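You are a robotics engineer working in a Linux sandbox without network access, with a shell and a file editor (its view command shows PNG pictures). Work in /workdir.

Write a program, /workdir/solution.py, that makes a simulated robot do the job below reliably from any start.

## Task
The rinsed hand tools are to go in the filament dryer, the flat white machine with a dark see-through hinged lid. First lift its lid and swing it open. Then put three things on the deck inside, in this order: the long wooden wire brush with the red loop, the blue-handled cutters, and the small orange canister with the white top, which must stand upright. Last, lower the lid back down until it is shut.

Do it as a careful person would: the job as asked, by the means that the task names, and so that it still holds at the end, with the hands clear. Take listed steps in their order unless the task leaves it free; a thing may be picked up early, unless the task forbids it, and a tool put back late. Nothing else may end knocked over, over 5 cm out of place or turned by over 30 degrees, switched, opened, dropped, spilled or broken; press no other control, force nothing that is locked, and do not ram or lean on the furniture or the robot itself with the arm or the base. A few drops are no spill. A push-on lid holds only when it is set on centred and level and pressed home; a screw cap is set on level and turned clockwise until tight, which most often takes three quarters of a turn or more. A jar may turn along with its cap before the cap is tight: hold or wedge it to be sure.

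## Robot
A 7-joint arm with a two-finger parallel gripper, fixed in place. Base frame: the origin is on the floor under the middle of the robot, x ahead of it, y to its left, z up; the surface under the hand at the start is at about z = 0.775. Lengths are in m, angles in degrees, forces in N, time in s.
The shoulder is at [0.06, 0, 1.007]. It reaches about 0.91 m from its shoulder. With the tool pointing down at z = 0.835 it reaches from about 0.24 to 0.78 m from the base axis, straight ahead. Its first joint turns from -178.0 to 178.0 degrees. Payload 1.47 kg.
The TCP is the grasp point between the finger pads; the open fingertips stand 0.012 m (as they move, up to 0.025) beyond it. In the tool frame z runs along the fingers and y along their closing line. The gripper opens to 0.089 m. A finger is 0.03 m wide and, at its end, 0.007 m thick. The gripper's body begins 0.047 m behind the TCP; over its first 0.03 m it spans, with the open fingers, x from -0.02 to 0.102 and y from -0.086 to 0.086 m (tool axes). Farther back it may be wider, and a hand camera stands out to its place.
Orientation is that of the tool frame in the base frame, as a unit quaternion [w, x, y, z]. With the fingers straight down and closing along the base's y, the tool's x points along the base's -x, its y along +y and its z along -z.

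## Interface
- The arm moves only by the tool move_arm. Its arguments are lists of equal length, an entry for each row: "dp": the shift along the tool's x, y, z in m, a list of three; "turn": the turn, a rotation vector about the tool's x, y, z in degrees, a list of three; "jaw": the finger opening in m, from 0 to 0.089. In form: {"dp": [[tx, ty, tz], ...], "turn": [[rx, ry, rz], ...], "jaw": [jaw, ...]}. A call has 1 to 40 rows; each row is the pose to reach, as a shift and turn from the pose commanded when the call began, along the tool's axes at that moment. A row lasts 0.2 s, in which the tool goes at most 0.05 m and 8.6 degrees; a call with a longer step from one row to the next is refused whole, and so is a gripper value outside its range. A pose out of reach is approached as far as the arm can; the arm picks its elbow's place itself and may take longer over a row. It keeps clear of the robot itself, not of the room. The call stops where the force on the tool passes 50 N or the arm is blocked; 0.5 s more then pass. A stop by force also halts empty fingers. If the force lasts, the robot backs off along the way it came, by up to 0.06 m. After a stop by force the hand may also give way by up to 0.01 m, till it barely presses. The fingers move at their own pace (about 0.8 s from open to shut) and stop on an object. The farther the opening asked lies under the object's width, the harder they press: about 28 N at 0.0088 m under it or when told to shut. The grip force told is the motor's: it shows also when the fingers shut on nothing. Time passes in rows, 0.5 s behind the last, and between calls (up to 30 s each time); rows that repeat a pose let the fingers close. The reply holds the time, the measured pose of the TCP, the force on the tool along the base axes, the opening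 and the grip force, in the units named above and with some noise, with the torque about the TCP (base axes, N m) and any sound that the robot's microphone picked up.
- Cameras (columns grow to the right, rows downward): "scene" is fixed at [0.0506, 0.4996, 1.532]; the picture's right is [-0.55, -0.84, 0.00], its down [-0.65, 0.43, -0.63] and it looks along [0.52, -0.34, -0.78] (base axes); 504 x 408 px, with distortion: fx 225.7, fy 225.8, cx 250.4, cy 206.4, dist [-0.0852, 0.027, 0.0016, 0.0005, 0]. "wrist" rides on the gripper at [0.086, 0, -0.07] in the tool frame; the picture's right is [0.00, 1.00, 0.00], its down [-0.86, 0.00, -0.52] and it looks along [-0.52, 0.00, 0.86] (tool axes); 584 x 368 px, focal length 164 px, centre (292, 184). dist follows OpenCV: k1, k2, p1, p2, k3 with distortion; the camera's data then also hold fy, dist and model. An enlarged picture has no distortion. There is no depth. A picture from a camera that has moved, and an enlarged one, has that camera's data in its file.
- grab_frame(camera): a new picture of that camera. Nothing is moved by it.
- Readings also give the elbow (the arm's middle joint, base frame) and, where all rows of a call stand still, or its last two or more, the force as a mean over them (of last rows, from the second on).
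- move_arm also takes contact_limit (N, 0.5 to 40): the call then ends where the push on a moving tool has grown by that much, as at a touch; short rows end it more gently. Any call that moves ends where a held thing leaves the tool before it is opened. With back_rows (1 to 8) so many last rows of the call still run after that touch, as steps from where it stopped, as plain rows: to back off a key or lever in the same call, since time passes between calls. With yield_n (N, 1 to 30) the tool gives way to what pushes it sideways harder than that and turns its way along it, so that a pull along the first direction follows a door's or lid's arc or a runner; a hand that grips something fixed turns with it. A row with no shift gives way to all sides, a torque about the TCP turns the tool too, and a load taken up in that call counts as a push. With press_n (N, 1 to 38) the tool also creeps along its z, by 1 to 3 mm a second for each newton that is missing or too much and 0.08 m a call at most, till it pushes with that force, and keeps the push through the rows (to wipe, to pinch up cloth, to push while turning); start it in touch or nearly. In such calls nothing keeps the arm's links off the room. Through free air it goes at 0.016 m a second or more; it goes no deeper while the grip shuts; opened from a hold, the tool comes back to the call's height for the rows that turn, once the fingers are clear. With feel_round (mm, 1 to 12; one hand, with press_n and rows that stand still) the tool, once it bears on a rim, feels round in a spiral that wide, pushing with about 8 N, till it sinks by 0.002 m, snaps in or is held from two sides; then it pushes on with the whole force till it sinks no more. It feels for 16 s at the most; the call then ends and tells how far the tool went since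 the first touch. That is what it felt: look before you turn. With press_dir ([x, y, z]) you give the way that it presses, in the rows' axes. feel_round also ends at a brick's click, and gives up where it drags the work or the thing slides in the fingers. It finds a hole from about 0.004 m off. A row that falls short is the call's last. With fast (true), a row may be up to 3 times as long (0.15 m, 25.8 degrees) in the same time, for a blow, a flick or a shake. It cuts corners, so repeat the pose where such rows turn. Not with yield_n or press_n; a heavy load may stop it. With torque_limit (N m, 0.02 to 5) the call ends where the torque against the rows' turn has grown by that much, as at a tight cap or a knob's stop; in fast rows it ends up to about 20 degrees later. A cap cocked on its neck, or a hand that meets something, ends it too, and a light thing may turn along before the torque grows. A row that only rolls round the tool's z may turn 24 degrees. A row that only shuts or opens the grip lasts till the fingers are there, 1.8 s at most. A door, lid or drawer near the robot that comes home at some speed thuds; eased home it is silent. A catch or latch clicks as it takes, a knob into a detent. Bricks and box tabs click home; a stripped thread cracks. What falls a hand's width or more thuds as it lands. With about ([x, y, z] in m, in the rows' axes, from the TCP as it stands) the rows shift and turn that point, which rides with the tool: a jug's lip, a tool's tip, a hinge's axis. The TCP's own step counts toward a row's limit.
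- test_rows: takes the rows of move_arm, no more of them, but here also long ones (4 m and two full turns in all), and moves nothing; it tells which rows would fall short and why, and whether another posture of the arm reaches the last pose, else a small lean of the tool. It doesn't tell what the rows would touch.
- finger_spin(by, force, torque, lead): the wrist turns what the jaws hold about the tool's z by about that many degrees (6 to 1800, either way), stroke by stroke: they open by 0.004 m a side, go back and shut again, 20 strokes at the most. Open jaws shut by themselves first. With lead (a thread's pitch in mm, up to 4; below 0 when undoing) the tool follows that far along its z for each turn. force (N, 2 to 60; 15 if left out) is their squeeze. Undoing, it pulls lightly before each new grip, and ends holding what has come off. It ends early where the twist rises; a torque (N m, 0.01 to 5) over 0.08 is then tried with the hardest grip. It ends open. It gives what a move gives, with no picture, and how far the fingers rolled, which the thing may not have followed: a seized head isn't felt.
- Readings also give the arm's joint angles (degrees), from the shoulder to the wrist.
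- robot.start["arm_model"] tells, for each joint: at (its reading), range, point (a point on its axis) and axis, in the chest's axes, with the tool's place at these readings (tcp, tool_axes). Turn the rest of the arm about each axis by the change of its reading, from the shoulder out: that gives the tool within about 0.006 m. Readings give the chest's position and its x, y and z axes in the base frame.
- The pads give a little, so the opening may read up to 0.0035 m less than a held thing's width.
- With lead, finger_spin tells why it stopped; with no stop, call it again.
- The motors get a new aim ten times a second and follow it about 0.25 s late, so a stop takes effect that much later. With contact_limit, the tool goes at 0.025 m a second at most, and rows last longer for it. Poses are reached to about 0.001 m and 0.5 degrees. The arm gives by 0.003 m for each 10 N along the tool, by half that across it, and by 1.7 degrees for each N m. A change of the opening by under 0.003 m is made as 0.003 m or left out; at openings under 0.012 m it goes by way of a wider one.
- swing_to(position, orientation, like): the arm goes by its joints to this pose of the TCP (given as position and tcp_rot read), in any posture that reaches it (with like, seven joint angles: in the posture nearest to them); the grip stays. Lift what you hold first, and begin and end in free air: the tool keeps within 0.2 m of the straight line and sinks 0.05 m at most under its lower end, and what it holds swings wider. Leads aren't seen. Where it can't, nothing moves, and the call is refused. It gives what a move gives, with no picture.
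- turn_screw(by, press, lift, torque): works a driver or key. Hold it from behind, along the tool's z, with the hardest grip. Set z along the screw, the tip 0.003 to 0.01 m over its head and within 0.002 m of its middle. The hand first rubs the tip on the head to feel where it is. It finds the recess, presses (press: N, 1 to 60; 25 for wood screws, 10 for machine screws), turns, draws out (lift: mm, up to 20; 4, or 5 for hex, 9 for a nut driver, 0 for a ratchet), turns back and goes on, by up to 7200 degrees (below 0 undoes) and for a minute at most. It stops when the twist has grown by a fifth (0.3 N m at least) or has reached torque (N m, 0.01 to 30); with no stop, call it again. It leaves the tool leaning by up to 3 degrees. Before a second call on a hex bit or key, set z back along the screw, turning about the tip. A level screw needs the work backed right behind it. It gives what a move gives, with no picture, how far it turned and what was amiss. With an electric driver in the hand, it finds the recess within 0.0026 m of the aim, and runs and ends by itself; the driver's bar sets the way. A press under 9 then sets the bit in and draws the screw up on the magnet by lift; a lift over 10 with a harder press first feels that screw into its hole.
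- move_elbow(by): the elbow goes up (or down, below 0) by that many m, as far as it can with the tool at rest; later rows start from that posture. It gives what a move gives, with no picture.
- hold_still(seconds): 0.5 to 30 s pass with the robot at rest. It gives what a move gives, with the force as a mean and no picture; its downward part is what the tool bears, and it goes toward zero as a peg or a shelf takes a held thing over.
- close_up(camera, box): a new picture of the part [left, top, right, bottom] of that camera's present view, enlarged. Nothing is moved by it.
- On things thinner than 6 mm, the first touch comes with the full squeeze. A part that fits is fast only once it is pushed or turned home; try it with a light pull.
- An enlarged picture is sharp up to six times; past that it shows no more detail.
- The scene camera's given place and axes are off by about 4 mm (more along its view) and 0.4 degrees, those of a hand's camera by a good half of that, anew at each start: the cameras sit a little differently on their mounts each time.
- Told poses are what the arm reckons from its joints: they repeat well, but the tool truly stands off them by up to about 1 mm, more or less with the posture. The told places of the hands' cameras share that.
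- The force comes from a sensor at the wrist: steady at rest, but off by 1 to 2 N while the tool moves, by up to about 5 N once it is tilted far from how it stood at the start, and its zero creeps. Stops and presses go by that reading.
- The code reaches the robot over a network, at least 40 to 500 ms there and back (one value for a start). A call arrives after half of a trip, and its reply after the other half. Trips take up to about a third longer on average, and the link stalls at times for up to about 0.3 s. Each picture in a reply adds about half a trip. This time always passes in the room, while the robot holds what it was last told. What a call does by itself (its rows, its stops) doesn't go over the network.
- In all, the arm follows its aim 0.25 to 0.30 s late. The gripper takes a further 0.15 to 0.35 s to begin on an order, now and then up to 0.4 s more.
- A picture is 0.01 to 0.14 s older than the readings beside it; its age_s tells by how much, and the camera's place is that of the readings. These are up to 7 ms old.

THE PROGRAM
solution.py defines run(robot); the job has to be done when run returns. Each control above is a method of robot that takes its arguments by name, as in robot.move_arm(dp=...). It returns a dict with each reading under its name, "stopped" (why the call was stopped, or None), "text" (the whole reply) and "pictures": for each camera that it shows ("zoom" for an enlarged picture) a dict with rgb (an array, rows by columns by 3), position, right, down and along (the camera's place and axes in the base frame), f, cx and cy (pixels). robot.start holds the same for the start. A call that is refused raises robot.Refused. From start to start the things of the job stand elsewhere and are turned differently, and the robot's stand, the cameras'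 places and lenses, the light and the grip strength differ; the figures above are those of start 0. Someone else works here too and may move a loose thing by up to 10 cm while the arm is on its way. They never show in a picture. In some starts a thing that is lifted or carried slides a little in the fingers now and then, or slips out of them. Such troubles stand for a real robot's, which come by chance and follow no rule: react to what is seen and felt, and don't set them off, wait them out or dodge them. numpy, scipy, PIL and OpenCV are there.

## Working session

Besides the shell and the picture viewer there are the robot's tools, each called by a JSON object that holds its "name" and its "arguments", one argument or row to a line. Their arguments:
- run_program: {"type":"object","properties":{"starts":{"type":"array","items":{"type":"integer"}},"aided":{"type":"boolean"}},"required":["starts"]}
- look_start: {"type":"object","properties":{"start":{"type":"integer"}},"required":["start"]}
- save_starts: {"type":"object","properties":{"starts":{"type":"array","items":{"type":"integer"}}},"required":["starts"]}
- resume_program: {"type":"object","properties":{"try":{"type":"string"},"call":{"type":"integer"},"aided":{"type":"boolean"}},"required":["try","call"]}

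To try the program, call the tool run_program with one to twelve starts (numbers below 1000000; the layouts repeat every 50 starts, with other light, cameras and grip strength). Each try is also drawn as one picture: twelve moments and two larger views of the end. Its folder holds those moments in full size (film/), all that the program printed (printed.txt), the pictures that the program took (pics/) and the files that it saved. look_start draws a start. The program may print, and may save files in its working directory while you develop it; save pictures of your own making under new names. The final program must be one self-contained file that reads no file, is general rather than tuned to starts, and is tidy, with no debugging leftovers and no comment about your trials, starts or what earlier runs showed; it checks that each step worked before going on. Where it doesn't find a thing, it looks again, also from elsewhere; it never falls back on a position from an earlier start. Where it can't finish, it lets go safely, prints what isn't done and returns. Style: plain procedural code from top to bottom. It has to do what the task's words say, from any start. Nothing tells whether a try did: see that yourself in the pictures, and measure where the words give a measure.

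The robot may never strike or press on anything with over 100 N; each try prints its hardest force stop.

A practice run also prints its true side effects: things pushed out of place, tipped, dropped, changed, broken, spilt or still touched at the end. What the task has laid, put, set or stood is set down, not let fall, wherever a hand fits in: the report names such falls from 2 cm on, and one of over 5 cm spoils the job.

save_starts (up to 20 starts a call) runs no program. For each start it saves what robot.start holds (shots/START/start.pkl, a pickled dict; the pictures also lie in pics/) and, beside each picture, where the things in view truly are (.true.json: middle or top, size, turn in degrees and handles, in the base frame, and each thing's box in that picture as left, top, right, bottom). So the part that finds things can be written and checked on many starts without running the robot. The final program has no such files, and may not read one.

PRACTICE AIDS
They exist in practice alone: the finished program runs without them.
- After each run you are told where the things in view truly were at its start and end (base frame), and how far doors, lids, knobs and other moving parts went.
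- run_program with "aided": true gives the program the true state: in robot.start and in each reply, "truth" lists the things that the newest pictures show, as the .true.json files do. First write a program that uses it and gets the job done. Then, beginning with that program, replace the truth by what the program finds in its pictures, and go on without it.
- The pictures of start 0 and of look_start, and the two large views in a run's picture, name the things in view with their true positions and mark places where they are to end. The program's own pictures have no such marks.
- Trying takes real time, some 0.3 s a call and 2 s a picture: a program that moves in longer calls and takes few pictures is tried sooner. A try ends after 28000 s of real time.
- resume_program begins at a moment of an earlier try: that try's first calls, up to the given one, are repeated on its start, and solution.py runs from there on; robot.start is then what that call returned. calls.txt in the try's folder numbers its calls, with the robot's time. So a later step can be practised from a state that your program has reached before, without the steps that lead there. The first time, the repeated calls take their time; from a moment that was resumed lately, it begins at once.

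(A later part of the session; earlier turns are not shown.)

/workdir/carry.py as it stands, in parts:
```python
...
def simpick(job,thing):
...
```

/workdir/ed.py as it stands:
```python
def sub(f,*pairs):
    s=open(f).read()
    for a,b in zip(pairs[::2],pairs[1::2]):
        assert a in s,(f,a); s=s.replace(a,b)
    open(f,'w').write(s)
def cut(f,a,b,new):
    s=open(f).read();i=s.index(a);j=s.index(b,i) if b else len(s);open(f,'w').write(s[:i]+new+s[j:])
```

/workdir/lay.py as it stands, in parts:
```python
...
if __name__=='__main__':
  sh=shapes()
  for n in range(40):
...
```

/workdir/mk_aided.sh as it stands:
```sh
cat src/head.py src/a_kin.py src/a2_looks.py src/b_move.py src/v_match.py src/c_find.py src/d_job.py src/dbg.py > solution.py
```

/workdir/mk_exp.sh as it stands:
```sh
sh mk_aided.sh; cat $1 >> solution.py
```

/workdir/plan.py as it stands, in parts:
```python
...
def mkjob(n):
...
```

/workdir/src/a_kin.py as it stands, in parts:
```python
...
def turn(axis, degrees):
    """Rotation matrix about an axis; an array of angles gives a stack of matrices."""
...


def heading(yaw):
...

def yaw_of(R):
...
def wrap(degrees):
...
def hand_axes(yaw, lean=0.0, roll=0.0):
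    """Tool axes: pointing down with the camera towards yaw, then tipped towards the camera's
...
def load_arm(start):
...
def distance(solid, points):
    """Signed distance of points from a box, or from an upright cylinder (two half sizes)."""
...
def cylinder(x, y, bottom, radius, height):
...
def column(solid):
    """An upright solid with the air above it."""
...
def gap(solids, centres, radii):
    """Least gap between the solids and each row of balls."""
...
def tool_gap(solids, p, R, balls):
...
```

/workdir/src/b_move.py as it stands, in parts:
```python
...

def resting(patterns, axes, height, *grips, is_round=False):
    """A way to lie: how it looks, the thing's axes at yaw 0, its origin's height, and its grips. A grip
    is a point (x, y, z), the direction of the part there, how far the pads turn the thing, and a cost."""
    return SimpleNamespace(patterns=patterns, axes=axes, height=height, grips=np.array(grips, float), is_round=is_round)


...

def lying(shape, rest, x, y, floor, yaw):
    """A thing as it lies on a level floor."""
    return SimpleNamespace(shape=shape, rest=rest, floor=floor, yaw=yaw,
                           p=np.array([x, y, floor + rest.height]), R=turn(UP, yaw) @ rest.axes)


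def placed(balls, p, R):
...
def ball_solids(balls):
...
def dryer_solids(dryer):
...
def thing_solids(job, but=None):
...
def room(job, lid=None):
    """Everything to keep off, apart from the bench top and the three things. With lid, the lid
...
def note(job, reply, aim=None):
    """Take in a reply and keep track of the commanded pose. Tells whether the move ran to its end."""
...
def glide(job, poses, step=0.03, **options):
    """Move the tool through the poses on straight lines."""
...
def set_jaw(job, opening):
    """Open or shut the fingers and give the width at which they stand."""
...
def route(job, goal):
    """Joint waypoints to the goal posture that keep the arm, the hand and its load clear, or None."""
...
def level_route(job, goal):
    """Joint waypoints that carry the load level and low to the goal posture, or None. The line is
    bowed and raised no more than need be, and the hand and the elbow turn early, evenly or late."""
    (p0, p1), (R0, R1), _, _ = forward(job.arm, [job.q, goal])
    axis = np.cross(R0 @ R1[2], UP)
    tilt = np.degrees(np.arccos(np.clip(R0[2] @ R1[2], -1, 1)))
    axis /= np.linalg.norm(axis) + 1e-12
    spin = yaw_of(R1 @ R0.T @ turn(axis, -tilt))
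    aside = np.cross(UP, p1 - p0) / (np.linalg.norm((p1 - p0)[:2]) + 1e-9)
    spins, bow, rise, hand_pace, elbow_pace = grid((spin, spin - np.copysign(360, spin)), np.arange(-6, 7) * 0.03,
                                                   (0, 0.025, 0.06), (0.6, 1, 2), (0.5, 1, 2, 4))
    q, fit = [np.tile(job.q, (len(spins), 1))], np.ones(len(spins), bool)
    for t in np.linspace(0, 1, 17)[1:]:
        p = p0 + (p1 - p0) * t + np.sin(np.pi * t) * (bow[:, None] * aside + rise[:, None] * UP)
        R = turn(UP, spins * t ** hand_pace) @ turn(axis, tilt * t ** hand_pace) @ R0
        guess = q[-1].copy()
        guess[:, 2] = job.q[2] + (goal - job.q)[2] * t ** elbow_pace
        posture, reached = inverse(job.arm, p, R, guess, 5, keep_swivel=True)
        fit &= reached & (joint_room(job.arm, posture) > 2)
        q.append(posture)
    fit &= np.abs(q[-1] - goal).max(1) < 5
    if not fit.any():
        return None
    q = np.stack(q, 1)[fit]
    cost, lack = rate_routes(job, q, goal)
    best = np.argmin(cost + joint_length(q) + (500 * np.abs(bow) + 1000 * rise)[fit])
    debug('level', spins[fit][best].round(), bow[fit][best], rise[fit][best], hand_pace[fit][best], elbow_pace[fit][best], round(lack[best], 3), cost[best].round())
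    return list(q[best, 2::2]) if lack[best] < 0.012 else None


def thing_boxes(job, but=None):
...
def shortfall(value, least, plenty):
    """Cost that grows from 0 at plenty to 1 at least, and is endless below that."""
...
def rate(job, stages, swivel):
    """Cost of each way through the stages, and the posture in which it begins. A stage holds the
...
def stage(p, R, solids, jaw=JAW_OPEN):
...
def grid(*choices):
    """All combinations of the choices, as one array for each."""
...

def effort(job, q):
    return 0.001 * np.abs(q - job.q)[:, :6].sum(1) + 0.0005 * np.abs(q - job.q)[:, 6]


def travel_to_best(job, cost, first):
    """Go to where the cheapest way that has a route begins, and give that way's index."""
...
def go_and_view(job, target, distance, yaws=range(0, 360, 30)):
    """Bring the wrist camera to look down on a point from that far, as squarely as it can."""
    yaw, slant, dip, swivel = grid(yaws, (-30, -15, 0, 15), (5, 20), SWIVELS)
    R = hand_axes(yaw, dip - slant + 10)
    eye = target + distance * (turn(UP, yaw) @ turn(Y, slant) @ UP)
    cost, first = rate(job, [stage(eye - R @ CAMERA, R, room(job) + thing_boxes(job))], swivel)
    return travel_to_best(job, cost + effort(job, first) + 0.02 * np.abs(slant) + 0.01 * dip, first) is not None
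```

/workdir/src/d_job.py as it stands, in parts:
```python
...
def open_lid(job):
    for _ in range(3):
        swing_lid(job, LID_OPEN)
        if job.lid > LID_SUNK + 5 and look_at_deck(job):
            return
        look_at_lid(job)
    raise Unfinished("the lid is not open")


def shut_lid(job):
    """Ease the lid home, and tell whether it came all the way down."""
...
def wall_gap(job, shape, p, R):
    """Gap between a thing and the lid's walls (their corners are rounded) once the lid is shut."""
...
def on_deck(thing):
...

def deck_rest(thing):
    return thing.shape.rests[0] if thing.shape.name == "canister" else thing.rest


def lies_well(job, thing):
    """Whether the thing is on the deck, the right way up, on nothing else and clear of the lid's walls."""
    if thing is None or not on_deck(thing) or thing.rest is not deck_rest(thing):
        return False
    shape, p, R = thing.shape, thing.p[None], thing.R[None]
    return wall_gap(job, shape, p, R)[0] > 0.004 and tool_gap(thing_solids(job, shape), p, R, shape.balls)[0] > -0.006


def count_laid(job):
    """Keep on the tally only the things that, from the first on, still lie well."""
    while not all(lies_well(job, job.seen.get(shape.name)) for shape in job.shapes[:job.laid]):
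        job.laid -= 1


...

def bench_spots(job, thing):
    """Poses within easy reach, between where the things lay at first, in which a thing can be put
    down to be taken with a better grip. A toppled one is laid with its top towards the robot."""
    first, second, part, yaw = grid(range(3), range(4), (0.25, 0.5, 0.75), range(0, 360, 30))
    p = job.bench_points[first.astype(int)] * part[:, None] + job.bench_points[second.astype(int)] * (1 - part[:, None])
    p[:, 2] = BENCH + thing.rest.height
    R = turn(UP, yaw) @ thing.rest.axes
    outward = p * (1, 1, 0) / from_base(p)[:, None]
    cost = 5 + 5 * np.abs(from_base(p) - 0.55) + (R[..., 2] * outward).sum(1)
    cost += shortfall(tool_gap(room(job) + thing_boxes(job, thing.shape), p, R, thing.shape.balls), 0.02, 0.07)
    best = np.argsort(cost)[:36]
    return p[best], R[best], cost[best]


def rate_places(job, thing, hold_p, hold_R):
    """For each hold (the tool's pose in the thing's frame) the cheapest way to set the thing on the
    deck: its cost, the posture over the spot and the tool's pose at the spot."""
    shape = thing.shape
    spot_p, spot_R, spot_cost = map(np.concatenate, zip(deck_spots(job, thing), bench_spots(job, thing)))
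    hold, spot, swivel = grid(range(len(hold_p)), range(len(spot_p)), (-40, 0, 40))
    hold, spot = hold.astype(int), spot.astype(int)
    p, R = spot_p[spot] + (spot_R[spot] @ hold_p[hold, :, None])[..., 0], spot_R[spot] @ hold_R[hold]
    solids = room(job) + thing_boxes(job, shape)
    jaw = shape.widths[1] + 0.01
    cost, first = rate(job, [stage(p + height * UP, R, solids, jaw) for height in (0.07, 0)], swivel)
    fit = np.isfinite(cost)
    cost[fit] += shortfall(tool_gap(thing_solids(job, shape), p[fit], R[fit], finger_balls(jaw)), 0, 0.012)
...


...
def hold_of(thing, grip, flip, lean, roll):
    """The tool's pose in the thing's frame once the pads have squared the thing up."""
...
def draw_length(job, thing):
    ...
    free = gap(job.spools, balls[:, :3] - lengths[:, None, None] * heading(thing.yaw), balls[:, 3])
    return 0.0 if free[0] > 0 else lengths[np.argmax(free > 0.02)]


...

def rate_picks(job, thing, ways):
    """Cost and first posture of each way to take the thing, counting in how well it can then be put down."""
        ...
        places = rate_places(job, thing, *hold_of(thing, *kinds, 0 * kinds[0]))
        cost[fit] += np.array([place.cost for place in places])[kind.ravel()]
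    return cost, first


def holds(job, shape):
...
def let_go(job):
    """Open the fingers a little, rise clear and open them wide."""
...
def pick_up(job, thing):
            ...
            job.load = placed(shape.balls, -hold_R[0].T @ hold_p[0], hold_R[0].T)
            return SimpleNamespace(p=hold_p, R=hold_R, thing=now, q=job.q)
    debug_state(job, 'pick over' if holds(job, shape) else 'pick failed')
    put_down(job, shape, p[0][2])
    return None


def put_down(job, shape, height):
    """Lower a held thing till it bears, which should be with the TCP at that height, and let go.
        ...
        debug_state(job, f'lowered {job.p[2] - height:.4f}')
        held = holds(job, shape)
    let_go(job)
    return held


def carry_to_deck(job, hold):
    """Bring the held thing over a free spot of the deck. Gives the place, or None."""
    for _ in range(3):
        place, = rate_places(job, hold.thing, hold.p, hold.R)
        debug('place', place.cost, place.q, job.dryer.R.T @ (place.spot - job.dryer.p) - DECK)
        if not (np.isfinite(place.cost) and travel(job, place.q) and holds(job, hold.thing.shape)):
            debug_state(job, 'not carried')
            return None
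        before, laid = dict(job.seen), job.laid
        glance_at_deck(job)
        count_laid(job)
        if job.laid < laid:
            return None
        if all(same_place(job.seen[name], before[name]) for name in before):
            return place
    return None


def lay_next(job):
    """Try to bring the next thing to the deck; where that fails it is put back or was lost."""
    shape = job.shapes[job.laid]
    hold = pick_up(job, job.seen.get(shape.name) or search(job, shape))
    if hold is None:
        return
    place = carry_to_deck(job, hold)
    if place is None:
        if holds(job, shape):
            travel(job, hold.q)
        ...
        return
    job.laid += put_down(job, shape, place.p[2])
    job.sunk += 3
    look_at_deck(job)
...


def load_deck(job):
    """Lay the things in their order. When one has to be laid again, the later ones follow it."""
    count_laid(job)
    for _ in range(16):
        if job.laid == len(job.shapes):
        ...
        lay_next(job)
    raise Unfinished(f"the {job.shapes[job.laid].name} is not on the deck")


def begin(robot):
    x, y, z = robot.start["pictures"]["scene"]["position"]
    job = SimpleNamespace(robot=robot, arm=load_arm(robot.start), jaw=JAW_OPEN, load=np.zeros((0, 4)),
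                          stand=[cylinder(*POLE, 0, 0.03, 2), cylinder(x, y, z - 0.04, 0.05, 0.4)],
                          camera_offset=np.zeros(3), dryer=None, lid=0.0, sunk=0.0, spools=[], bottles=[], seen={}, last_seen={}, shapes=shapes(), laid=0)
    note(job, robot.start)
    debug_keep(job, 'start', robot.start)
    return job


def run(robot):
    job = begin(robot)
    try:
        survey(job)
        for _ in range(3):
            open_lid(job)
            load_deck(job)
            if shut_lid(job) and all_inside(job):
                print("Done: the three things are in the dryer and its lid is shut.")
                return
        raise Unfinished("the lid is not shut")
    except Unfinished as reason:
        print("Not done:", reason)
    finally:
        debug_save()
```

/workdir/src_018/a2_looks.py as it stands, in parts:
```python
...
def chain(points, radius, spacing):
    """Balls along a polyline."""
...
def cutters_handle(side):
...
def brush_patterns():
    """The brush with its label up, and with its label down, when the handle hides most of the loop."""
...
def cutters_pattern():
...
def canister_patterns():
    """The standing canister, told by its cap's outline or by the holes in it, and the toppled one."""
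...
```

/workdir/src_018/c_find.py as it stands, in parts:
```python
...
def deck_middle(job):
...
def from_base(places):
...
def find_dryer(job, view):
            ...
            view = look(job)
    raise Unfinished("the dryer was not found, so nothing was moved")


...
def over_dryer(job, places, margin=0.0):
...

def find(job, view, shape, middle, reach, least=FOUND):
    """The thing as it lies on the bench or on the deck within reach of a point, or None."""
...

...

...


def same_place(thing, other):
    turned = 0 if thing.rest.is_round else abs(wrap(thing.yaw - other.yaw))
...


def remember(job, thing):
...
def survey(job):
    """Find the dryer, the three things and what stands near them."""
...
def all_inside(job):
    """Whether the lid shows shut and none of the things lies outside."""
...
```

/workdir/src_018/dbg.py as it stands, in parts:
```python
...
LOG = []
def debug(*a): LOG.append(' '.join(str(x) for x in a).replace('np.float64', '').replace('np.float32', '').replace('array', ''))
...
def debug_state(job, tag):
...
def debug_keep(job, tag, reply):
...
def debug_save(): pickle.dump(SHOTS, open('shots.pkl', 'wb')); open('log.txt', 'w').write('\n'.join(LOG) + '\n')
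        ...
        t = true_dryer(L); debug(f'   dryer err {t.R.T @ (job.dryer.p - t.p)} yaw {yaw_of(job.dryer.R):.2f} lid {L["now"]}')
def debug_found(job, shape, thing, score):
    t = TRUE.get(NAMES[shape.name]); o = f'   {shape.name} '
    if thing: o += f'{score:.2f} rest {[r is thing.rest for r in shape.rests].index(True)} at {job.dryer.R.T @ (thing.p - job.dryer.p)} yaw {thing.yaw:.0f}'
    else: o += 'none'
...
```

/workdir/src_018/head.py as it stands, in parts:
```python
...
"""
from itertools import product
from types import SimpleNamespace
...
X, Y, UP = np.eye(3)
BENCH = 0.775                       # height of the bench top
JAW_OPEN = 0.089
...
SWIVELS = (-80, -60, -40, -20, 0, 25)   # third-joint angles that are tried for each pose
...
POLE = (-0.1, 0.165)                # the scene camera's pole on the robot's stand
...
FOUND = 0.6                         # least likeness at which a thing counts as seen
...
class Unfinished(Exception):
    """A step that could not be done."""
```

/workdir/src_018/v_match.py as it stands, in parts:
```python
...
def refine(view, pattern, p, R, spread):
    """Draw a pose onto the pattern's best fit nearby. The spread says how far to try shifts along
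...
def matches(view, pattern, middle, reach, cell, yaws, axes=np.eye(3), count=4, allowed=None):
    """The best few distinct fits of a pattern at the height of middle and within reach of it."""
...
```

```bash
cd /workdir; cat > e1.py <<'EOF'
from ed import *
sub('src/b_move.py','''def effort(job, q):
    return 0.001 * np.abs(q - job.q)[:, :6].sum(1) + 0.0005 * np.abs(q - job.q)[:, 6]''','''def effort(change):
    """Cost of each change of the joint angles."""
    return np.abs(change) @ (1, 1, 1, 1, 1, 1, 0.5) / 1000''','effort(job, first)','effort(first - job.q)')
sub('src/d_job.py','effort(job, first)','effort(first - job.q)',
'''        cost[fit] += np.array([place.cost for place in places])[kind.ravel()]''',
'''        cost[fit] += np.array([place.cost for place in places])[kind.ravel()]
        cost[fit] += effort(np.array([place.q for place in places])[kind.ravel()] - first[fit])''')
EOF
python3 e1.py; sh mk_aided.sh; ls -d runs/*_start* | wc -l; for d in runs/0*; do [ -f $d/log.txt ] || continue; n=$(grep -c "held thing left" $d/log.txt); [ $n -gt 0 ] && echo "$d $(awk '/^pick /{t=$2} /held thing left/{printf "%s:%s:%s ", t,$3$4, $0~/carried/?"CARRY":""}' $d/log.txt) $(grep -E "^   (brush|cutters|canister).*tilt [0-9][0-9]+" $d/log.txt | sed -E 's/^ +(\w+).*tilt ([0-9]+).*/\1\2/' | sort -u | tr '\n' ' ')"; done
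```

```text
70
runs/012_start1 canister:pickfailed:  
runs/012_start15 brush:notcarried:CARRY  
runs/012_start2 brush:pickfailed:  
runs/013_start0 brush:pickfailed:  cutters31 
runs/014_start6 cutters:notcarried:CARRY cutters:pickfailed: canister:pickfailed:  
runs/014_start8 brush:pickfailed: brush:pickfailed:  
runs/015_start17 canister:pickfailed:  
runs/015_start20 brush:notcarried:CARRY  brush167 brush168 
runs/015_start21 brush:notcarried:CARRY  brush167 brush168 
runs/015_start22 brush:notcarried:CARRY  brush147 
runs/016_start20 brush:pickfailed:  
runs/016_start21 canister:notcarried:CARRY  canister88 
runs/016_start22 brush:drawn|: brush:pickfailed:  
runs/016_start31 brush:gripped|: brush:pickfailed:  
runs/017_start33 cutters:notcarried:CARRY  canister88 
runs/017_start38 canister:pickfailed:  canister88 
runs/018_start50 brush:notcarried:CARRY  brush157 
runs/018_start51 brush:drawn|: brush:pickover:  
runs/018_start55 cutters:pickfailed:  
runs/018_start60 brush:notcarried:CARRY  
runs/018_start65 brush:lowered0.0102: cutters:pickfailed: cutters:pickfailed:  
```

```bash
cd /workdir; cat > e1.py <<'EOF'
from ed import *
f='src/b_move.py'
cut(f,'def resting(','def lying(','''def resting(patterns, axes, height, grips, is_round=False, righting=None):
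    """A way to lie: how it looks, the thing's axes at yaw 0, its origin's height, and its grips. A grip
    is a point (x, y, z), the direction of the part there, how far the pads turn the thing, and a cost.
    The wrong way up has a way to be taken (grip, flip, lean) from which it can be righted."""
    return SimpleNamespace(patterns=patterns, axes=axes, height=height, grips=np.array(grips, float),
                           is_round=is_round, righting=righting)


def brush_shape():
    def grips(skew):
        return [(0.012, 0, 0, 0, 0, 0), (0.03, 0, 0, 0, 0, 0.4), (-0.05, -0.002, 0, 0, skew, 4), (0.078, -0.0085, 0, 0, 0, 2.5)]

    label_up, label_down = brush_patterns()
    return SimpleNamespace(
        name="brush", jaw=0.046, widths=(0.008, 0.038), rolls=range(-15, 16, 5), lean_cost=0.0002, rightings=6,
        balls=np.vstack([chain([(-0.097, 0, 0), (0.099, 0, 0)], 0.008, 0.014),
                         chain([(0.05, -0.017, 0), (0.095, -0.017, 0)], 0.008, 0.014),
                         chain([(-0.075, -0.011, 0.003), (-0.055, -0.009, 0.003)], 0.007, 0.03)]),
        rests=[resting([label_up], np.eye(3), 0.008, grips(-12)),
               resting([label_down], turn(X, 168), 0.013, grips(12), righting=(3, 180, 60))])


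def cutters_shape():
    grips = [(-0.012, side * 0.03, 0, skew - side * 25.5, skew, abs(skew) / 15) for side in (1, -1) for skew in (0, -24, 24)]
    return SimpleNamespace(
        name="cutters", jaw=0.038, widths=(0.005, 0.02), rolls=(-5, 0, 5), lean_cost=0.0006, rightings=np.inf,
        balls=np.vstack([chain(cutters_handle(1), 0.005, 0.01), chain(cutters_handle(-1), 0.005, 0.01),
                         chain([(0.03, 0, 0), (0.055, 0, 0)], 0.007, 0.01)]),
        rests=[resting([cutters_pattern()], np.eye(3), 0.005, grips)])


def canister_shape():
    standing, toppled = canister_patterns()
    return SimpleNamespace(
        name="canister", jaw=0.08, widths=(0.036, 0.056), rolls=(0,), lean_cost=0.0003, rightings=np.inf,
        balls=np.array([(*0.012 * heading(yaw)[:2], z, 0.012) for yaw in range(0, 360, 60) for z in (-0.014, 0.014)]),
        rests=[resting(standing, np.eye(3), 0.026, [(0, 0, 0.003, yaw, 0, 0) for yaw in range(0, 180, 20)], is_round=True),
               resting(toppled, turn(Y, 90), 0.022, [(0, 0, 0, 0, 0, 0), (0, 0, 0, 90, 0, 1)], righting=(0, 180, 60))])


''')
sub(f,'''    return SimpleNamespace(shape=shape, rest=rest, floor=floor, yaw=yaw,
                           p=np.array([x, y, floor + rest.height]), R=turn(UP, yaw) @ rest.axes)
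''','''    return SimpleNamespace(shape=shape, rest=rest, floor=floor, yaw=yaw, leans=False,
                           p=np.array([x, y, floor + rest.height]), R=turn(UP, yaw) @ rest.axes)


def leaning(job, shape, rest, x, y, yaw):
    """A thing as it settles over a place, leaning on what stands there."""
    tilts = grid(range(-48, 49, 4), range(-48, 49, 4), [0]).T
    R = turn(UP, yaw) @ Rotation.from_rotvec(np.radians(tilts)).as_matrix() @ rest.axes
    points = shape.balls[:, :3] @ R.transpose(0, 2, 1) + (x, y, 0)
    bottoms, ground = points[..., 2] - shape.balls[:, 3], np.full(points.shape[:2], BENCH)
    for solid in dryer_solids(job.dryer) + job.spools + thing_solids(job, shape):
        if distance(column(solid), np.array([x, y, 0])) < 0.11:
            ground = np.maximum(ground, (distance(column(solid), points) < 0) * (solid.centre[2] + solid.half[-1]))
    height = (ground - bottoms).max(1)
    best = np.argmin(height + 1e-4 * np.linalg.norm(tilts, axis=1))
    return SimpleNamespace(shape=shape, rest=rest, floor=height[best] + bottoms[best].min(), yaw=yaw, leans=True,
                           p=np.array([x, y, height[best]]), R=R[best])
''')
f='src/c_find.py'
cut(f,'def find(job','def same_place','''def fit_leaning(job, view, flat, pattern):
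    """The thing that seems to lie flat, taken instead as leaning on what stands there."""
    p, yaw = flat.p, flat.yaw
    for _ in range(4):
        thing = leaning(job, flat.shape, flat.rest, *p[:2], yaw)
        p = view.eye + (p - view.eye) * (thing.p - view.eye)[2] / (p - view.eye)[2]
        match = refine(view, pattern, p, thing.R, (0.004, 0.004, 0, 0, 0, 3))
        p, yaw = match.p, yaw + yaw_of(match.R @ thing.R.T)
    thing.p, thing.R, thing.yaw, thing.score = p, match.R, yaw, match.score - 0.04
    return thing


def find(job, view, shape, middle, reach, least=FOUND):
    """The thing as it lies on the bench or on the deck within reach of a point, or None.
    One that has slipped from the hand may also lean on something."""
    def in_obstacle(points):
        return gap(job.spools + job.bottles, points.reshape(-1, 1, 3), 0).reshape(points.shape[:-1]) < 0

    def free(places):
        return over_dryer(job, places) if floor > BENCH else ~over_dryer(job, places) & ~in_obstacle(places)

    found = []
    for rest, floor in product(shape.rests, (BENCH, deck_middle(job)[2])):
        level, yaws = np.r_[middle[:2], floor + rest.height], range(0, 45, 9) if rest.is_round else range(0, 360, 6)
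        for pattern in rest.patterns:
            for rank, match in enumerate(matches(view, pattern, level, reach, 0.003, yaws, rest.axes, allowed=free)):
                thing = lying(shape, rest, *match.p[:2], floor, 0 if rest.is_round else yaw_of(match.R @ rest.axes.T))
                thing.score = match.score
                if in_obstacle(placed(shape.balls, thing.p, thing.R)[:, :3]).mean() < 0.45:
                    found.append(thing)
                if shape.name in job.slipped and not rest.is_round and rank < 2 and match.score > 0.35:
                    found.append(fit_leaning(job, view, thing, pattern))
    best = max((thing for thing in found if thing.score > least), key=lambda thing: thing.score, default=None)
    debug_found(job, shape, best)
    return best


''')
sub('src/dbg.py','def debug_found(job, shape, thing, score):','def debug_found(job, shape, thing):',"{score:.2f} rest","{thing.score:.2f}{' LEANS %d' % np.degrees(np.arccos(thing.R[2] @ thing.rest.axes[2] * .99999)) if thing.leans else ''} rest")
f='src/d_job.py'
cut(f,'def deck_rest','def count_laid','''def deck_rest(thing):
    """How a thing is to lie on the deck. The brush goes in as it lies, if it can't be turned over."""
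    return thing.shape.rests[0] if thing.shape.rightings > 0 else thing.rest


def lies_well(job, thing):
    """Whether the thing is on the deck, the right way up, on nothing else and clear of the lid's walls."""
    if thing is None or not on_deck(thing) or thing.rest is not deck_rest(thing):
        return False
    shape, p, R = thing.shape, thing.p[None], thing.R[None]
    earlier = [job.seen[other.name] for other in takewhile(lambda other: other is not shape, job.shapes)]
    beneath = [solid for other in earlier for solid in ball_solids(placed(other.shape.balls, other.p, other.R))]
    return wall_gap(job, shape, p, R)[0] > 0.004 and tool_gap(beneath, p, R, shape.balls)[0] > -0.006 and not thing.leans


''')
cut(f,'def bench_spots','def rate_places','''def bench_spots(job, thing, rest):
    """Poses within easy reach, between where the things lay at first, in which a thing can be put
    down to be taken with a better grip. The wrong way up, it is laid so that it can then be righted."""
    first, second, part, yaw = grid(range(3), range(4), (0.25, 0.5, 0.75), range(0, 360, 30))
    first, second, part = first.astype(int), second.astype(int), part[:, None]
    p = (job.bench_points[first] * part + job.bench_points[second] * (1 - part)) * (1, 1, 0) + (BENCH + rest.height) * UP
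    R = turn(UP, yaw) @ rest.axes
    solids = room(job) + thing_boxes(job, thing.shape)
    cost = 5 + 5 * np.abs(from_base(p) - 0.58) + shortfall(tool_gap(solids, p, R, thing.shape.balls), 0.015, 0.07)
    cost[first >= second] = np.inf
    if rest.righting:
        (hold_p,), (hold_R,) = hold_of(lying(thing.shape, rest, 0, 0, BENCH, 0), *np.c_[[*rest.righting, 0]])
        taking = [stage(p + R @ hold_p + height * UP, R @ hold_R, solids, thing.shape.jaw) for height in (0.075, 0)]
        cost += np.min([np.minimum(rate(job, taking, 0 * yaw + swivel)[0], 6) for swivel in (-60, -20, 25)], 0)
    best = np.argsort(cost)[:36]
    return p[best], R[best], cost[best]


''')
sub(f,'bench_spots(job, thing)))','bench_spots(job, thing, thing.rest)))',
'return 0.0 if free[0] > 0 else','return 0.0 if free[0] > 0 or thing.leans else',
'''        cost[fit] += np.array([place.cost for place in places])[kind.ravel()]
        cost[fit] += effort(np.array([place.q for place in places])[kind.ravel()] - first[fit])
''','''        kind, onward = kind.ravel(), np.array([place.cost for place in places])
        onward = onward[kind] + effort(np.array([place.q for place in places])[kind] - first[fit])
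        cost[fit] += np.where(turns_over(thing, ways[:, fit]), 0, onward)
''',
'def rate_picks(','''def turns_over(thing, ways):
    """Which ways take the upturned brush so that it can be turned end over end."""
    upturned = thing.shape.name == "brush" and thing.rest is not deck_rest(thing) and not thing.leans
    return upturned and (ways[:3].T == thing.rest.righting).all(1)


def rate_picks(''',
'thing=now, q=job.q)','thing=now, way=way, q=job.q)',
'''    debug_state(job, 'pick over' if holds(job, shape) else 'pick failed')
''','''    debug_state(job, 'pick over' if holds(job, shape) else 'pick failed')
''',
'''        held = holds(job, shape)
    let_go(job)
    return held
''','''        held = holds(job, shape)
    if not held:
        job.slipped.add(shape.name)
        job.last_seen[shape.name] = job.p
    let_go(job)
    return held


def turn_over(job, hold):
    """Turn the brush, held by its head, end over end: set it on its tail, slanting and the right way
    up, and ease the head down to the bench while it swivels between the pads. Tells whether it went so."""
    shape = hold.thing.shape
    spot_p, spot_R, spot_cost = bench_spots(job, hold.thing, shape.rests[0])
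    spot, swivel = grid(range(len(spot_p)), SWIVELS)
    spot, tail = spot.astype(int), -0.1 * X
    head, solids = shape.rests[0].grips[hold.thing.rest.righting[0], :3], room(job) + thing_boxes(job)
    stages = []
    for slant, lean, height in zip((50, 50, 40, 30, 20, 10, 0), (-70, -70, -55, -40, -25, -10, 5), (0.04, 0, 0, 0, 0, 0, 0)):
        R = spot_R[spot] @ hand_axes(0, lean)
        p = spot_p[spot] + spot_R[spot] @ (tail + turn(Y, -slant) @ (head - tail)) + height * UP
        stages.append(stage(p - 0.018 * R[..., 2], R, solids, shape.jaw))
    cost, first = rate(job, stages, swivel)
    way = travel_to_best(job, cost + spot_cost[spot] + effort(first - job.q), first)
    debug('turn over', way is not None and (cost[way], spot_cost[spot[way]]))
    if way is None:
        return False
    glide(job, [(part.p[way], part.R[way]) for part in stages[1:]], step=0.006, contact_limit=10)
    debug_state(job, f'turned {job.p - stages[-1].p[way]}')
    put_down(job, shape, stages[-1].p[way, 2])
    job.last_seen[shape.name] = spot_p[spot[way]]
    return True
''',
'''    place = carry_to_deck(job, hold)
    if place is None:''','''    shape.rightings -= hold.thing.rest is not shape.rests[0]
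    if turns_over(hold.thing, hold.way) and turn_over(job, hold):
        return
    place = carry_to_deck(job, hold)
    if place is None:''',
'''    job.laid += put_down(job, shape, place.p[2])
''','''    job.last_seen[shape.name] = place.spot
    job.laid += put_down(job, shape, place.p[2])
''',
'for _ in range(16):','for _ in range(24):')
cut(f,'def begin(',None,'''def begin(robot):
    """All that is known of the robot and the room, as it stands at the start."""
    x, y, z = robot.start["pictures"]["scene"]["position"]
    job = SimpleNamespace(robot=robot, arm=load_arm(robot.start), camera_offset=np.zeros(3),
                          jaw=JAW_OPEN, load=np.zeros((0, 4)),
                          stand=[cylinder(*POLE, 0, 0.03, 2), cylinder(x, y, z - 0.04, 0.05, 0.4)],
                          dryer=None, lid=0.0, sunk=0.0, spools=[], bottles=[], bench_points=None,
                          shapes=(brush_shape(), cutters_shape(), canister_shape()),
                          seen={}, last_seen={}, slipped=set(), laid=0)
    note(job, robot.start)
    debug_keep(job, 'start', robot.start)
    return job


def give_up(job, reason):
    """Lower whatever is still held till it bears, let go, and say what isn't done."""
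    if job.jaw == 0:
        glide(job, [(np.r_[job.p[:2], BENCH], job.R)], step=0.005, contact_limit=2.5)
        let_go(job)
    left = [f"the {shape.name} is not laid" for shape in job.shapes[job.laid:]] + ["the lid is open"] * (job.lid > 1.2)
    print(f"Not done ({reason}):", ", ".join(left) or "the end could not be checked")


def run(robot):
    job = begin(robot)
    try:
        survey(job)
        for _ in range(3):
            open_lid(job)
            load_deck(job)
            if shut_lid(job) and all_inside(job):
                print("Done: the three things are in the dryer and its lid is shut.")
                return
        give_up(job, "the lid would not shut on the three things")
    except (Unfinished, robot.Refused) as reason:
        give_up(job, reason)
    finally:
        debug_save()
''')
sub(f,'''raise Unfinished(f"the {job.shapes[job.laid].name} is not on the deck")''','''raise Unfinished(f"the {job.shapes[job.laid].name} could not be brought to the deck")''',
'raise Unfinished("the lid is not open")','raise Unfinished("the lid would not open")','["the lid is open"] * (job.lid > 1.2)','["the lid is open"] * int(job.lid > 1.2)')
sub('src/head.py','from itertools import product','from itertools import product, takewhile')
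sub('src/c_find.py','"the dryer was not found, so nothing was moved"','"the dryer could not be found"')
sub('lay.py','sh=shapes()','sh=(brush_shape(),cutters_shape(),canister_shape())')
EOF
python3 e1.py; sh mk_aided.sh
cat > flip.py <<'EOF'
"""offline: righting of an upturned brush / toppled canister at random places"""
from carry import *
import lay
G=lay.G
for n in map(int,sys.argv[1:]):
  rng=np.random.default_rng(n)
  for k in (0,2):
    job=mkjob(n);job.bench_points=np.array([t.p for t in job.seen.values()]+[deck_middle(job)]);s=job.shapes[k];D=job.dryer
    if k==2:
        remember(job,lying(job.shapes[0],job.shapes[0].rests[0],*deck_middle(job),yaw_of(D.R)+45));del job.seen['cutters']
    del job.seen[s.name]
    while 1:
        p=D.p+D.R@(rng.uniform(.1,.4),rng.uniform(.14,.42),0);th=lying(s,s.rests[1],*p[:2],BENCH,rng.uniform(0,360))
        if tool_gap(room(job)+thing_solids(job),th.p[None],th.R[None],s.balls)[0]>0:break
    o=f'{n:2d} {s.name[:3]}';t0=time.time()
    for r in range(3):
        remember(job,th);job.load=np.zeros((0,4));job.jaw=JAW_OPEN;w,c=best(job,th);o+=f' | {w.astype(int)} c{c:.1f}'
        if not np.isfinite(c):break
        hp,hR,c=simpick(job,th)
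        if turns_over(th,w[:,None]):
            G['travel']=lambda job,goal:(level_route(job,goal) or route(job,goal)) is not None
            G['glide']=G['put_down']=G['debug_state']=lambda *a,**k:0
            LOG.clear();turn_over(job,SimpleNamespace(thing=th));o+=' '+' '.join(x[:5] for x in ' '.join(LOG).split());break
        pl,=rate_places(job,th,hp,hR);o+=f' -> {pl.cost:.1f}'
        if pl.spot[2]>.82:o+=' deck';break
        th=lying(s,th.rest,*pl.spot[:2],BENCH,yaw_of(pl.R@hR[0].T@th.rest.axes.T))
    print(o,f'{time.time()-t0:.0f}s',flush=True)
EOF
export OMP_NUM_THREADS=1; (python3 flip.py $(seq 0 2 15) > c0.txt & python3 flip.py $(seq 1 2 15) > c1.txt; wait); sort -n c0.txt c1.txt | sed 's/  */ /g'
```

```text
 0 bru | [ 0 0 40 15 0 0 -40] c15.1 -> 12.9 | [ 0 0 40 0 0 0 -40] c13.7 -> 13.0 | [ 0 0 40 0 0 0 -40] c13.7 -> 13.0 7s
 0 can | [ 0 180 30 0 0 0 -80] c3.1 -> 1.7 deck 1s
 1 bru | [ 0 0 10 10 0 0 -20] c12.4 -> 11.6 | [ 0 180 10 0 0 0 -40] c9.6 -> 9.5 | [ 3 180 60 -5 0 0 0] c5.2 level -161. 0.03 0.06 1.0 1.0 0.02 617.0 turn over ((0.2 (5.79 15s
 1 can | [ 1 180 20 0 0 0 -80] c7.9 -> 6.4 | [ 0 0 -20 0 0 0 0] c1.0 -> 0.8 deck 5s
 2 bru | [ 0 180 0 -5 0 0 -80] c10.8 -> 9.5 | [ 3 180 60 -5 0 0 0] c5.3 level 109.0 0.0 0.06 2.0 2.0 0.016 391.0 turn over ((1.3 (5.80 9s
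 2 can | [ 0 0 -10 0 0 0 -20] c1.4 -> 1.6 deck 4s
 3 bru | [ 3 180 60 -10 0 0 -40] c5.6 turn over ((0.0 (6.61 5s
 3 can | [ 0 0 0 0 0 0 -60] c4.6 -> 4.6 deck 2s
 4 bru | [ 0 180 0 0 0 0 0] c6.8 -> 6.9 | [ 3 180 60 0 0 0 -40] c4.2 level 120.0 0.0 0.06 1.0 2.0 0.014 340.0 turn over ((0.3 (5.08 13s
 4 can | [ 0 0 -10 0 0 0 -20] c3.7 -> 2.0 deck 3s
 5 bru | [ 0 180 10 0 0 0 -40] c7.7 -> 7.6 | [ 3 180 60 -5 0 0 -60] c4.3 level -161. 0.15 0.06 1.0 1.0 0.031 894.0 turn over ((0.1 (6.28 11s
 5 can | [ 0 0 -30 0 0 0 0] c0.9 -> 0.6 deck 2s
 6 bru | [ 1 180 10 5 0 0 0] c8.7 -> 8.2 | [ 3 180 60 -5 0 0 -60] c4.4 level 109.0 0.09 0.06 1.0 2.0 0.024 882.0 turn over ((0.4 (5.46 9s
 6 can | [ 0 0 -20 0 0 0 -40] c1.0 -> 0.8 deck 4s
 7 bru | [ 0 0 -20 0 0 0 0] c6.9 -> 6.9 | [ 3 180 60 0 0 0 0] c3.5 level 240.0 -0.03 0.06 1.0 4.0 0.016 532.0 turn over ((0.2 (5.59 13s
 7 can | [ 0 0 -30 0 0 0 0] c1.3 -> 0.8 deck 4s
 8 bru | [ 1 0 -10 10 0 0 -60] c11.1 -> 9.4 | [ 3 180 60 0 0 0 25] c5.7 level 180.0 0.12 0.06 2.0 4.0 0.044 2296. turn over ((0.5 (6.11 10s
 8 can | [ 0 0 -20 0 0 0 -60] c1.2 -> 1.0 deck 3s
 9 bru | [ 1 180 30 -10 0 0 -80] c9.0 -> 7.7 | [ 3 180 60 -5 0 0 -40] c3.7 level -161. -0.15 0.06 1.0 2.0 0.03 909.0 turn over ((1.6 (6.07 9s
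 9 can | [ 1 0 30 0 0 0 -40] c7.4 -> 6.2 | [ 0 0 -20 0 0 0 -40] c1.2 -> 1.0 deck 5s
10 bru | [0 0 0 0 0 0 0] c6.6 -> 6.7 | [ 3 180 60 5 0 0 0] c4.2 level 161.0 0.12 0.06 2.0 1.0 0.026 672.0 turn over ((0.0 (5.24 15s
10 can | [ 0 0 -20 0 0 0 0] c0.8 -> 0.8 deck 5s
11 bru | [ 0 180 10 0 0 0 -40] c9.7 -> 9.6 | [ 3 180 60 -10 0 0 -40] c4.9 turn over False 9s
11 can | [ 0 180 -20 0 0 0 -40] c6.3 -> 6.0 | [ 0 180 50 0 0 0 0] c1.8 -> 1.1 deck 6s
12 bru | [ 0 180 0 0 0 0 0] c5.8 -> 5.9 | [ 3 180 60 0 0 0 0] c3.8 level -180. 0.0 0.06 1.0 0.5 0.016 493.0 turn over ((0.0 (5.08 17s
12 can | [ 1 180 10 0 0 0 0] c6.6 -> 5.7 | [ 0 0 -20 0 0 0 0] c0.8 -> 0.9 deck 8s
13 bru | [ 0 180 10 0 0 0 -20] c6.5 -> 6.6 | [ 3 180 60 0 0 0 0] c3.7 level 180.0 0.0 0.06 2.0 4.0 0.023 604.0 turn over ((0.0 (5.26 14s
13 can | [ 1 180 20 0 0 0 0] c7.0 -> 5.6 | [ 0 0 -20 0 0 0 0] c0.8 -> 0.8 deck 7s
14 bru | [ 0 180 20 0 0 0 -40] c7.1 -> 7.1 | [ 3 180 60 5 0 0 25] c3.7 level -79.0 0.0 0.06 1.0 1.0 0.0 0.0 turn over ((1.0 (6.83 10s
14 can | [ 0 0 -30 0 0 0 -40] c1.5 -> 1.0 deck 2s
15 bru | [ 0 180 -10 0 0 0 -20] c8.0 -> 8.0 | [ 3 180 60 -5 0 0 25] c5.3 level 169.0 0.06 0.06 2.0 1.0 0.017 434.0 turn over ((0.2 (5.35 12s
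15 can | [ 0 0 -20 0 0 0 0] c0.8 -> 0.7 deck 4s
```

```bash
cd /workdir; cat > e1.py <<'EOF'
from ed import *
f='src/d_job.py'
cut(f,'    first, second, part, yaw = grid(range(3)','    best = np.argsort(cost)[:36]','''    *shares, yaw = grid(*[range(5)] * len(job.bench_points), range(0, 360, 15))
    shares, yaw = np.transpose(shares)[sum(shares) == 4] / 4, yaw[sum(shares) == 4]
    p, R = shares @ job.bench_points * (1, 1, 0) + (BENCH + rest.height) * UP, turn(UP, yaw) @ rest.axes
    solids = room(job) + thing_boxes(job, thing.shape)
    cost = 5 + 5 * np.abs(from_base(p) - 0.58) + shortfall(tool_gap(solids, p, R, thing.shape.balls), 0.015, 0.07)
    p, R, cost = p[np.isfinite(cost)], R[np.isfinite(cost)], cost[np.isfinite(cost)]
    if rest.righting and len(cost):
        (hold_p,), (hold_R,) = hold_of(lying(thing.shape, rest, 0, 0, BENCH, 0), *np.c_[[*rest.righting, 0]])
        taking = [stage(p + R @ hold_p + height * UP, R @ hold_R, solids, thing.shape.jaw) for height in (0.075, 0)]
        cost += np.minimum(np.min([rate(job, taking, 0 * cost + swivel)[0] for swivel in SWIVELS[::2]], 0), 8)
''')
sub(f,'best = np.argsort(cost)[:36]','best = np.argsort(cost)[:36 if rest is thing.rest else 200]')
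sub('src/b_move.py','(0, 0.025, 0.06), (0.6','(0, 0.025, 0.06, 0.12), (0.6')
EOF
python3 e1.py; sh mk_aided.sh; sed -i 's/for k in (0,2):/for k in (0,):/' flip.py
export OMP_NUM_THREADS=1; (python3 flip.py $(seq 0 2 39) > c0.txt & python3 flip.py $(seq 1 2 39) > c1.txt; wait); sort -n c0.txt c1.txt | sed -E 's/  */ /g; s/level( \S+){5}//; s/\[[^]]*\]//g'
```

```text
 0 bru |  c17.1 -> 14.9 |  c15.7 -> 15.0 |  c15.7 -> 15.0 5s
 1 bru |  c10.8 -> 9.4 |  c5.1  0.022 616.0 turn over ((0.2 (5.79 8s
 2 bru |  c10.6 -> 9.2 |  c5.3  0.0 213.0 turn over ((0.3 (6.38 8s
 3 bru |  c5.6 turn over ((0.1 (6.17 3s
 4 bru |  c6.3 -> 6.5 |  c3.6  0.0 0.0 turn over ((0.1 (5.22 12s
 5 bru |  c7.1 -> 6.9 |  c3.6  0.0 0.0 turn over ((0.1 (6.28 11s
 6 bru |  c7.5 -> 7.1 |  c3.6  0.002 40.0 turn over ((0.4 (5.46 8s
 7 bru |  c6.8 -> 6.8 |  c3.5  0.0 3.0 turn over ((0.4 (5.42 14s
 8 bru |  c11.2 -> 9.5 |  c5.7  0.002 1010. turn over ((0.5 (6.11 9s
 9 bru |  c7.6 -> 6.9 |  c3.6  0.0 1.0 turn over ((0.3 (6.17 12s
10 bru |  c5.9 -> 6.0 |  c3.9  0.0 0.0 turn over ((0.0 (5.24 16s
11 bru |  c9.8 -> 9.7 |  c4.9 turn over ((1.0 (6.74 10s
12 bru |  c5.7 -> 5.8 |  c3.5  0.0 0.0 turn over ((0.0 (5.08 16s
13 bru |  c6.1 -> 6.2 |  c3.7  0.0 3.0 turn over ((0.1 (5.09 15s
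14 bru |  c7.2 -> 7.2 |  c3.6  0.0 0.0 turn over ((1.4 (5.84 8s
15 bru |  c8.0 -> 8.0 |  c4.8  0.004 96.0 turn over ((0.2 (5.35 12s
16 bru |  c7.7 -> 7.7 |  c3.9  0.0 0.0 turn over ((0.1 (5.96 11s
17 bru |  c9.7 -> 8.6 |  c4.6  0.0 0.0 turn over ((0.2 (6.41 13s
18 bru |  c12.2 -> 9.4 |  c4.9  0.006 164.0 turn over ((0.1 (5.42 11s
19 bru |  c6.4 -> 6.5 |  c3.7  0.0 3.0 turn over ((0.0 (5.06 15s
20 bru |  c9.3 -> 9.3 |  c4.4  0.0 0.0 turn over ((0.0 (6.05 10s
21 bru |  c9.0 -> 8.2 |  c3.6  0.0 0.0 turn over ((0.2 (5.94 9s
22 bru |  c10.0 -> 7.5 |  c3.9  0.0 0.0 turn over ((0.2 (6.11 11s
23 bru |  c6.9 -> 6.3 |  c3.9  0.016 397.0 turn over ((0.0 (5.46 12s
24 bru |  c6.0 -> 6.0 |  c3.7  0.0 0.0 turn over ((0.0 (5.11 16s
25 bru |  c6.5 -> 6.6 |  c3.5  0.0 0.0 turn over ((0.0 (5.71 14s
26 bru |  c4.2  0.0 0.0 turn over ((1.7 (6.05 4s
27 bru |  c14.0 -> 14.0 |  c9.6 -> 9.2 |  c4.8  0.005 172.0 turn over ((0.3 (5.88 14s
28 bru |  c5.7 -> 5.8 |  c3.5  0.008 190.0 turn over ((0.0 (5.01 16s
29 bru |  c7.3 -> 7.2 |  c3.6  0.0 2.0 turn over ((0.6 (5.98 12s
30 bru |  c8.9 -> 7.7 |  c3.8  0.03 705.0 turn over ((0.1 (6.54 9s
31 bru |  c9.5 -> 7.3 |  c3.6  0.002 57.0 turn over ((1.8 (5.77 8s
32 bru |  c11.5 -> 11.4 |  c4.9 turn over False 7s
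33 bru |  c6.1 -> 6.2 |  c4.0  0.0 3.0 turn over ((0.0 (5.19 17s
34 bru |  c7.0 -> 6.6 |  c3.8  0.0 0.0 turn over ((0.3 (5.24 10s
35 bru |  c15.0 -> 14.5 |  c14.4 -> 14.2 |  c14.4 -> 14.2 9s
36 bru |  c9.3 -> 7.7 |  c3.8  0.0 0.0 turn over ((0.1 (5.94 10s
37 bru |  c6.4 -> 6.4 |  c3.8  0.0 0.0 turn over ((0.0 (5.07 16s
38 bru |  c6.4 -> 6.3 |  c3.6  0.014 354.0 turn over ((0.7 (5.30 14s
39 bru |  c8.3 -> 7.8 |  c4.3 turn over ((0.3 (5.80 10s
```

```bash
cd /workdir; cat > x4.py <<'EOF'


plain_carry = carry_to_deck
def carry_to_deck(job, hold):
    name = hold.thing.shape.name
    done = job.__dict__.setdefault('stunts', set())
    if name in done: return plain_carry(job, hold)
    done.add(name)
    rng = np.random.default_rng(int(1e6 * abs(job.robot.start['pictures']['scene']['position'][0])) + len(done))
    at = job.dryer.p + job.dryer.R @ (rng.uniform(.12, .22), rng.uniform(.1, .2), .055)
    want = rng.uniform(0, 360); flip = name == 'brush' and rng.random() < .6
    yaw, sign, up, sw = grid(range(0, 360, 15), (-1, 1), (0, .02, .04, .06), (-60, -30, 0, 30))
    Rt = turn(UP, yaw) @ turn(X, (105 if flip else 0) * sign)
    p, R = at + up[:, None] * UP + Rt @ hold.p[0], Rt @ hold.R[0]
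    cost, first = rate(job, [stage(p, R, room(job) + thing_boxes(job), .02)], sw)
    cost += 20 * up + np.abs(wrap(yaw - want)) / 20
    debug('stunt', name, flip, travel_to_best(job, cost, first))
    set_jaw(job, .075); job.robot.hold_still(seconds=2); set_jaw(job, 0)
    return None
EOF
sh mk_exp.sh x4.py
```

```text
(no output)
```

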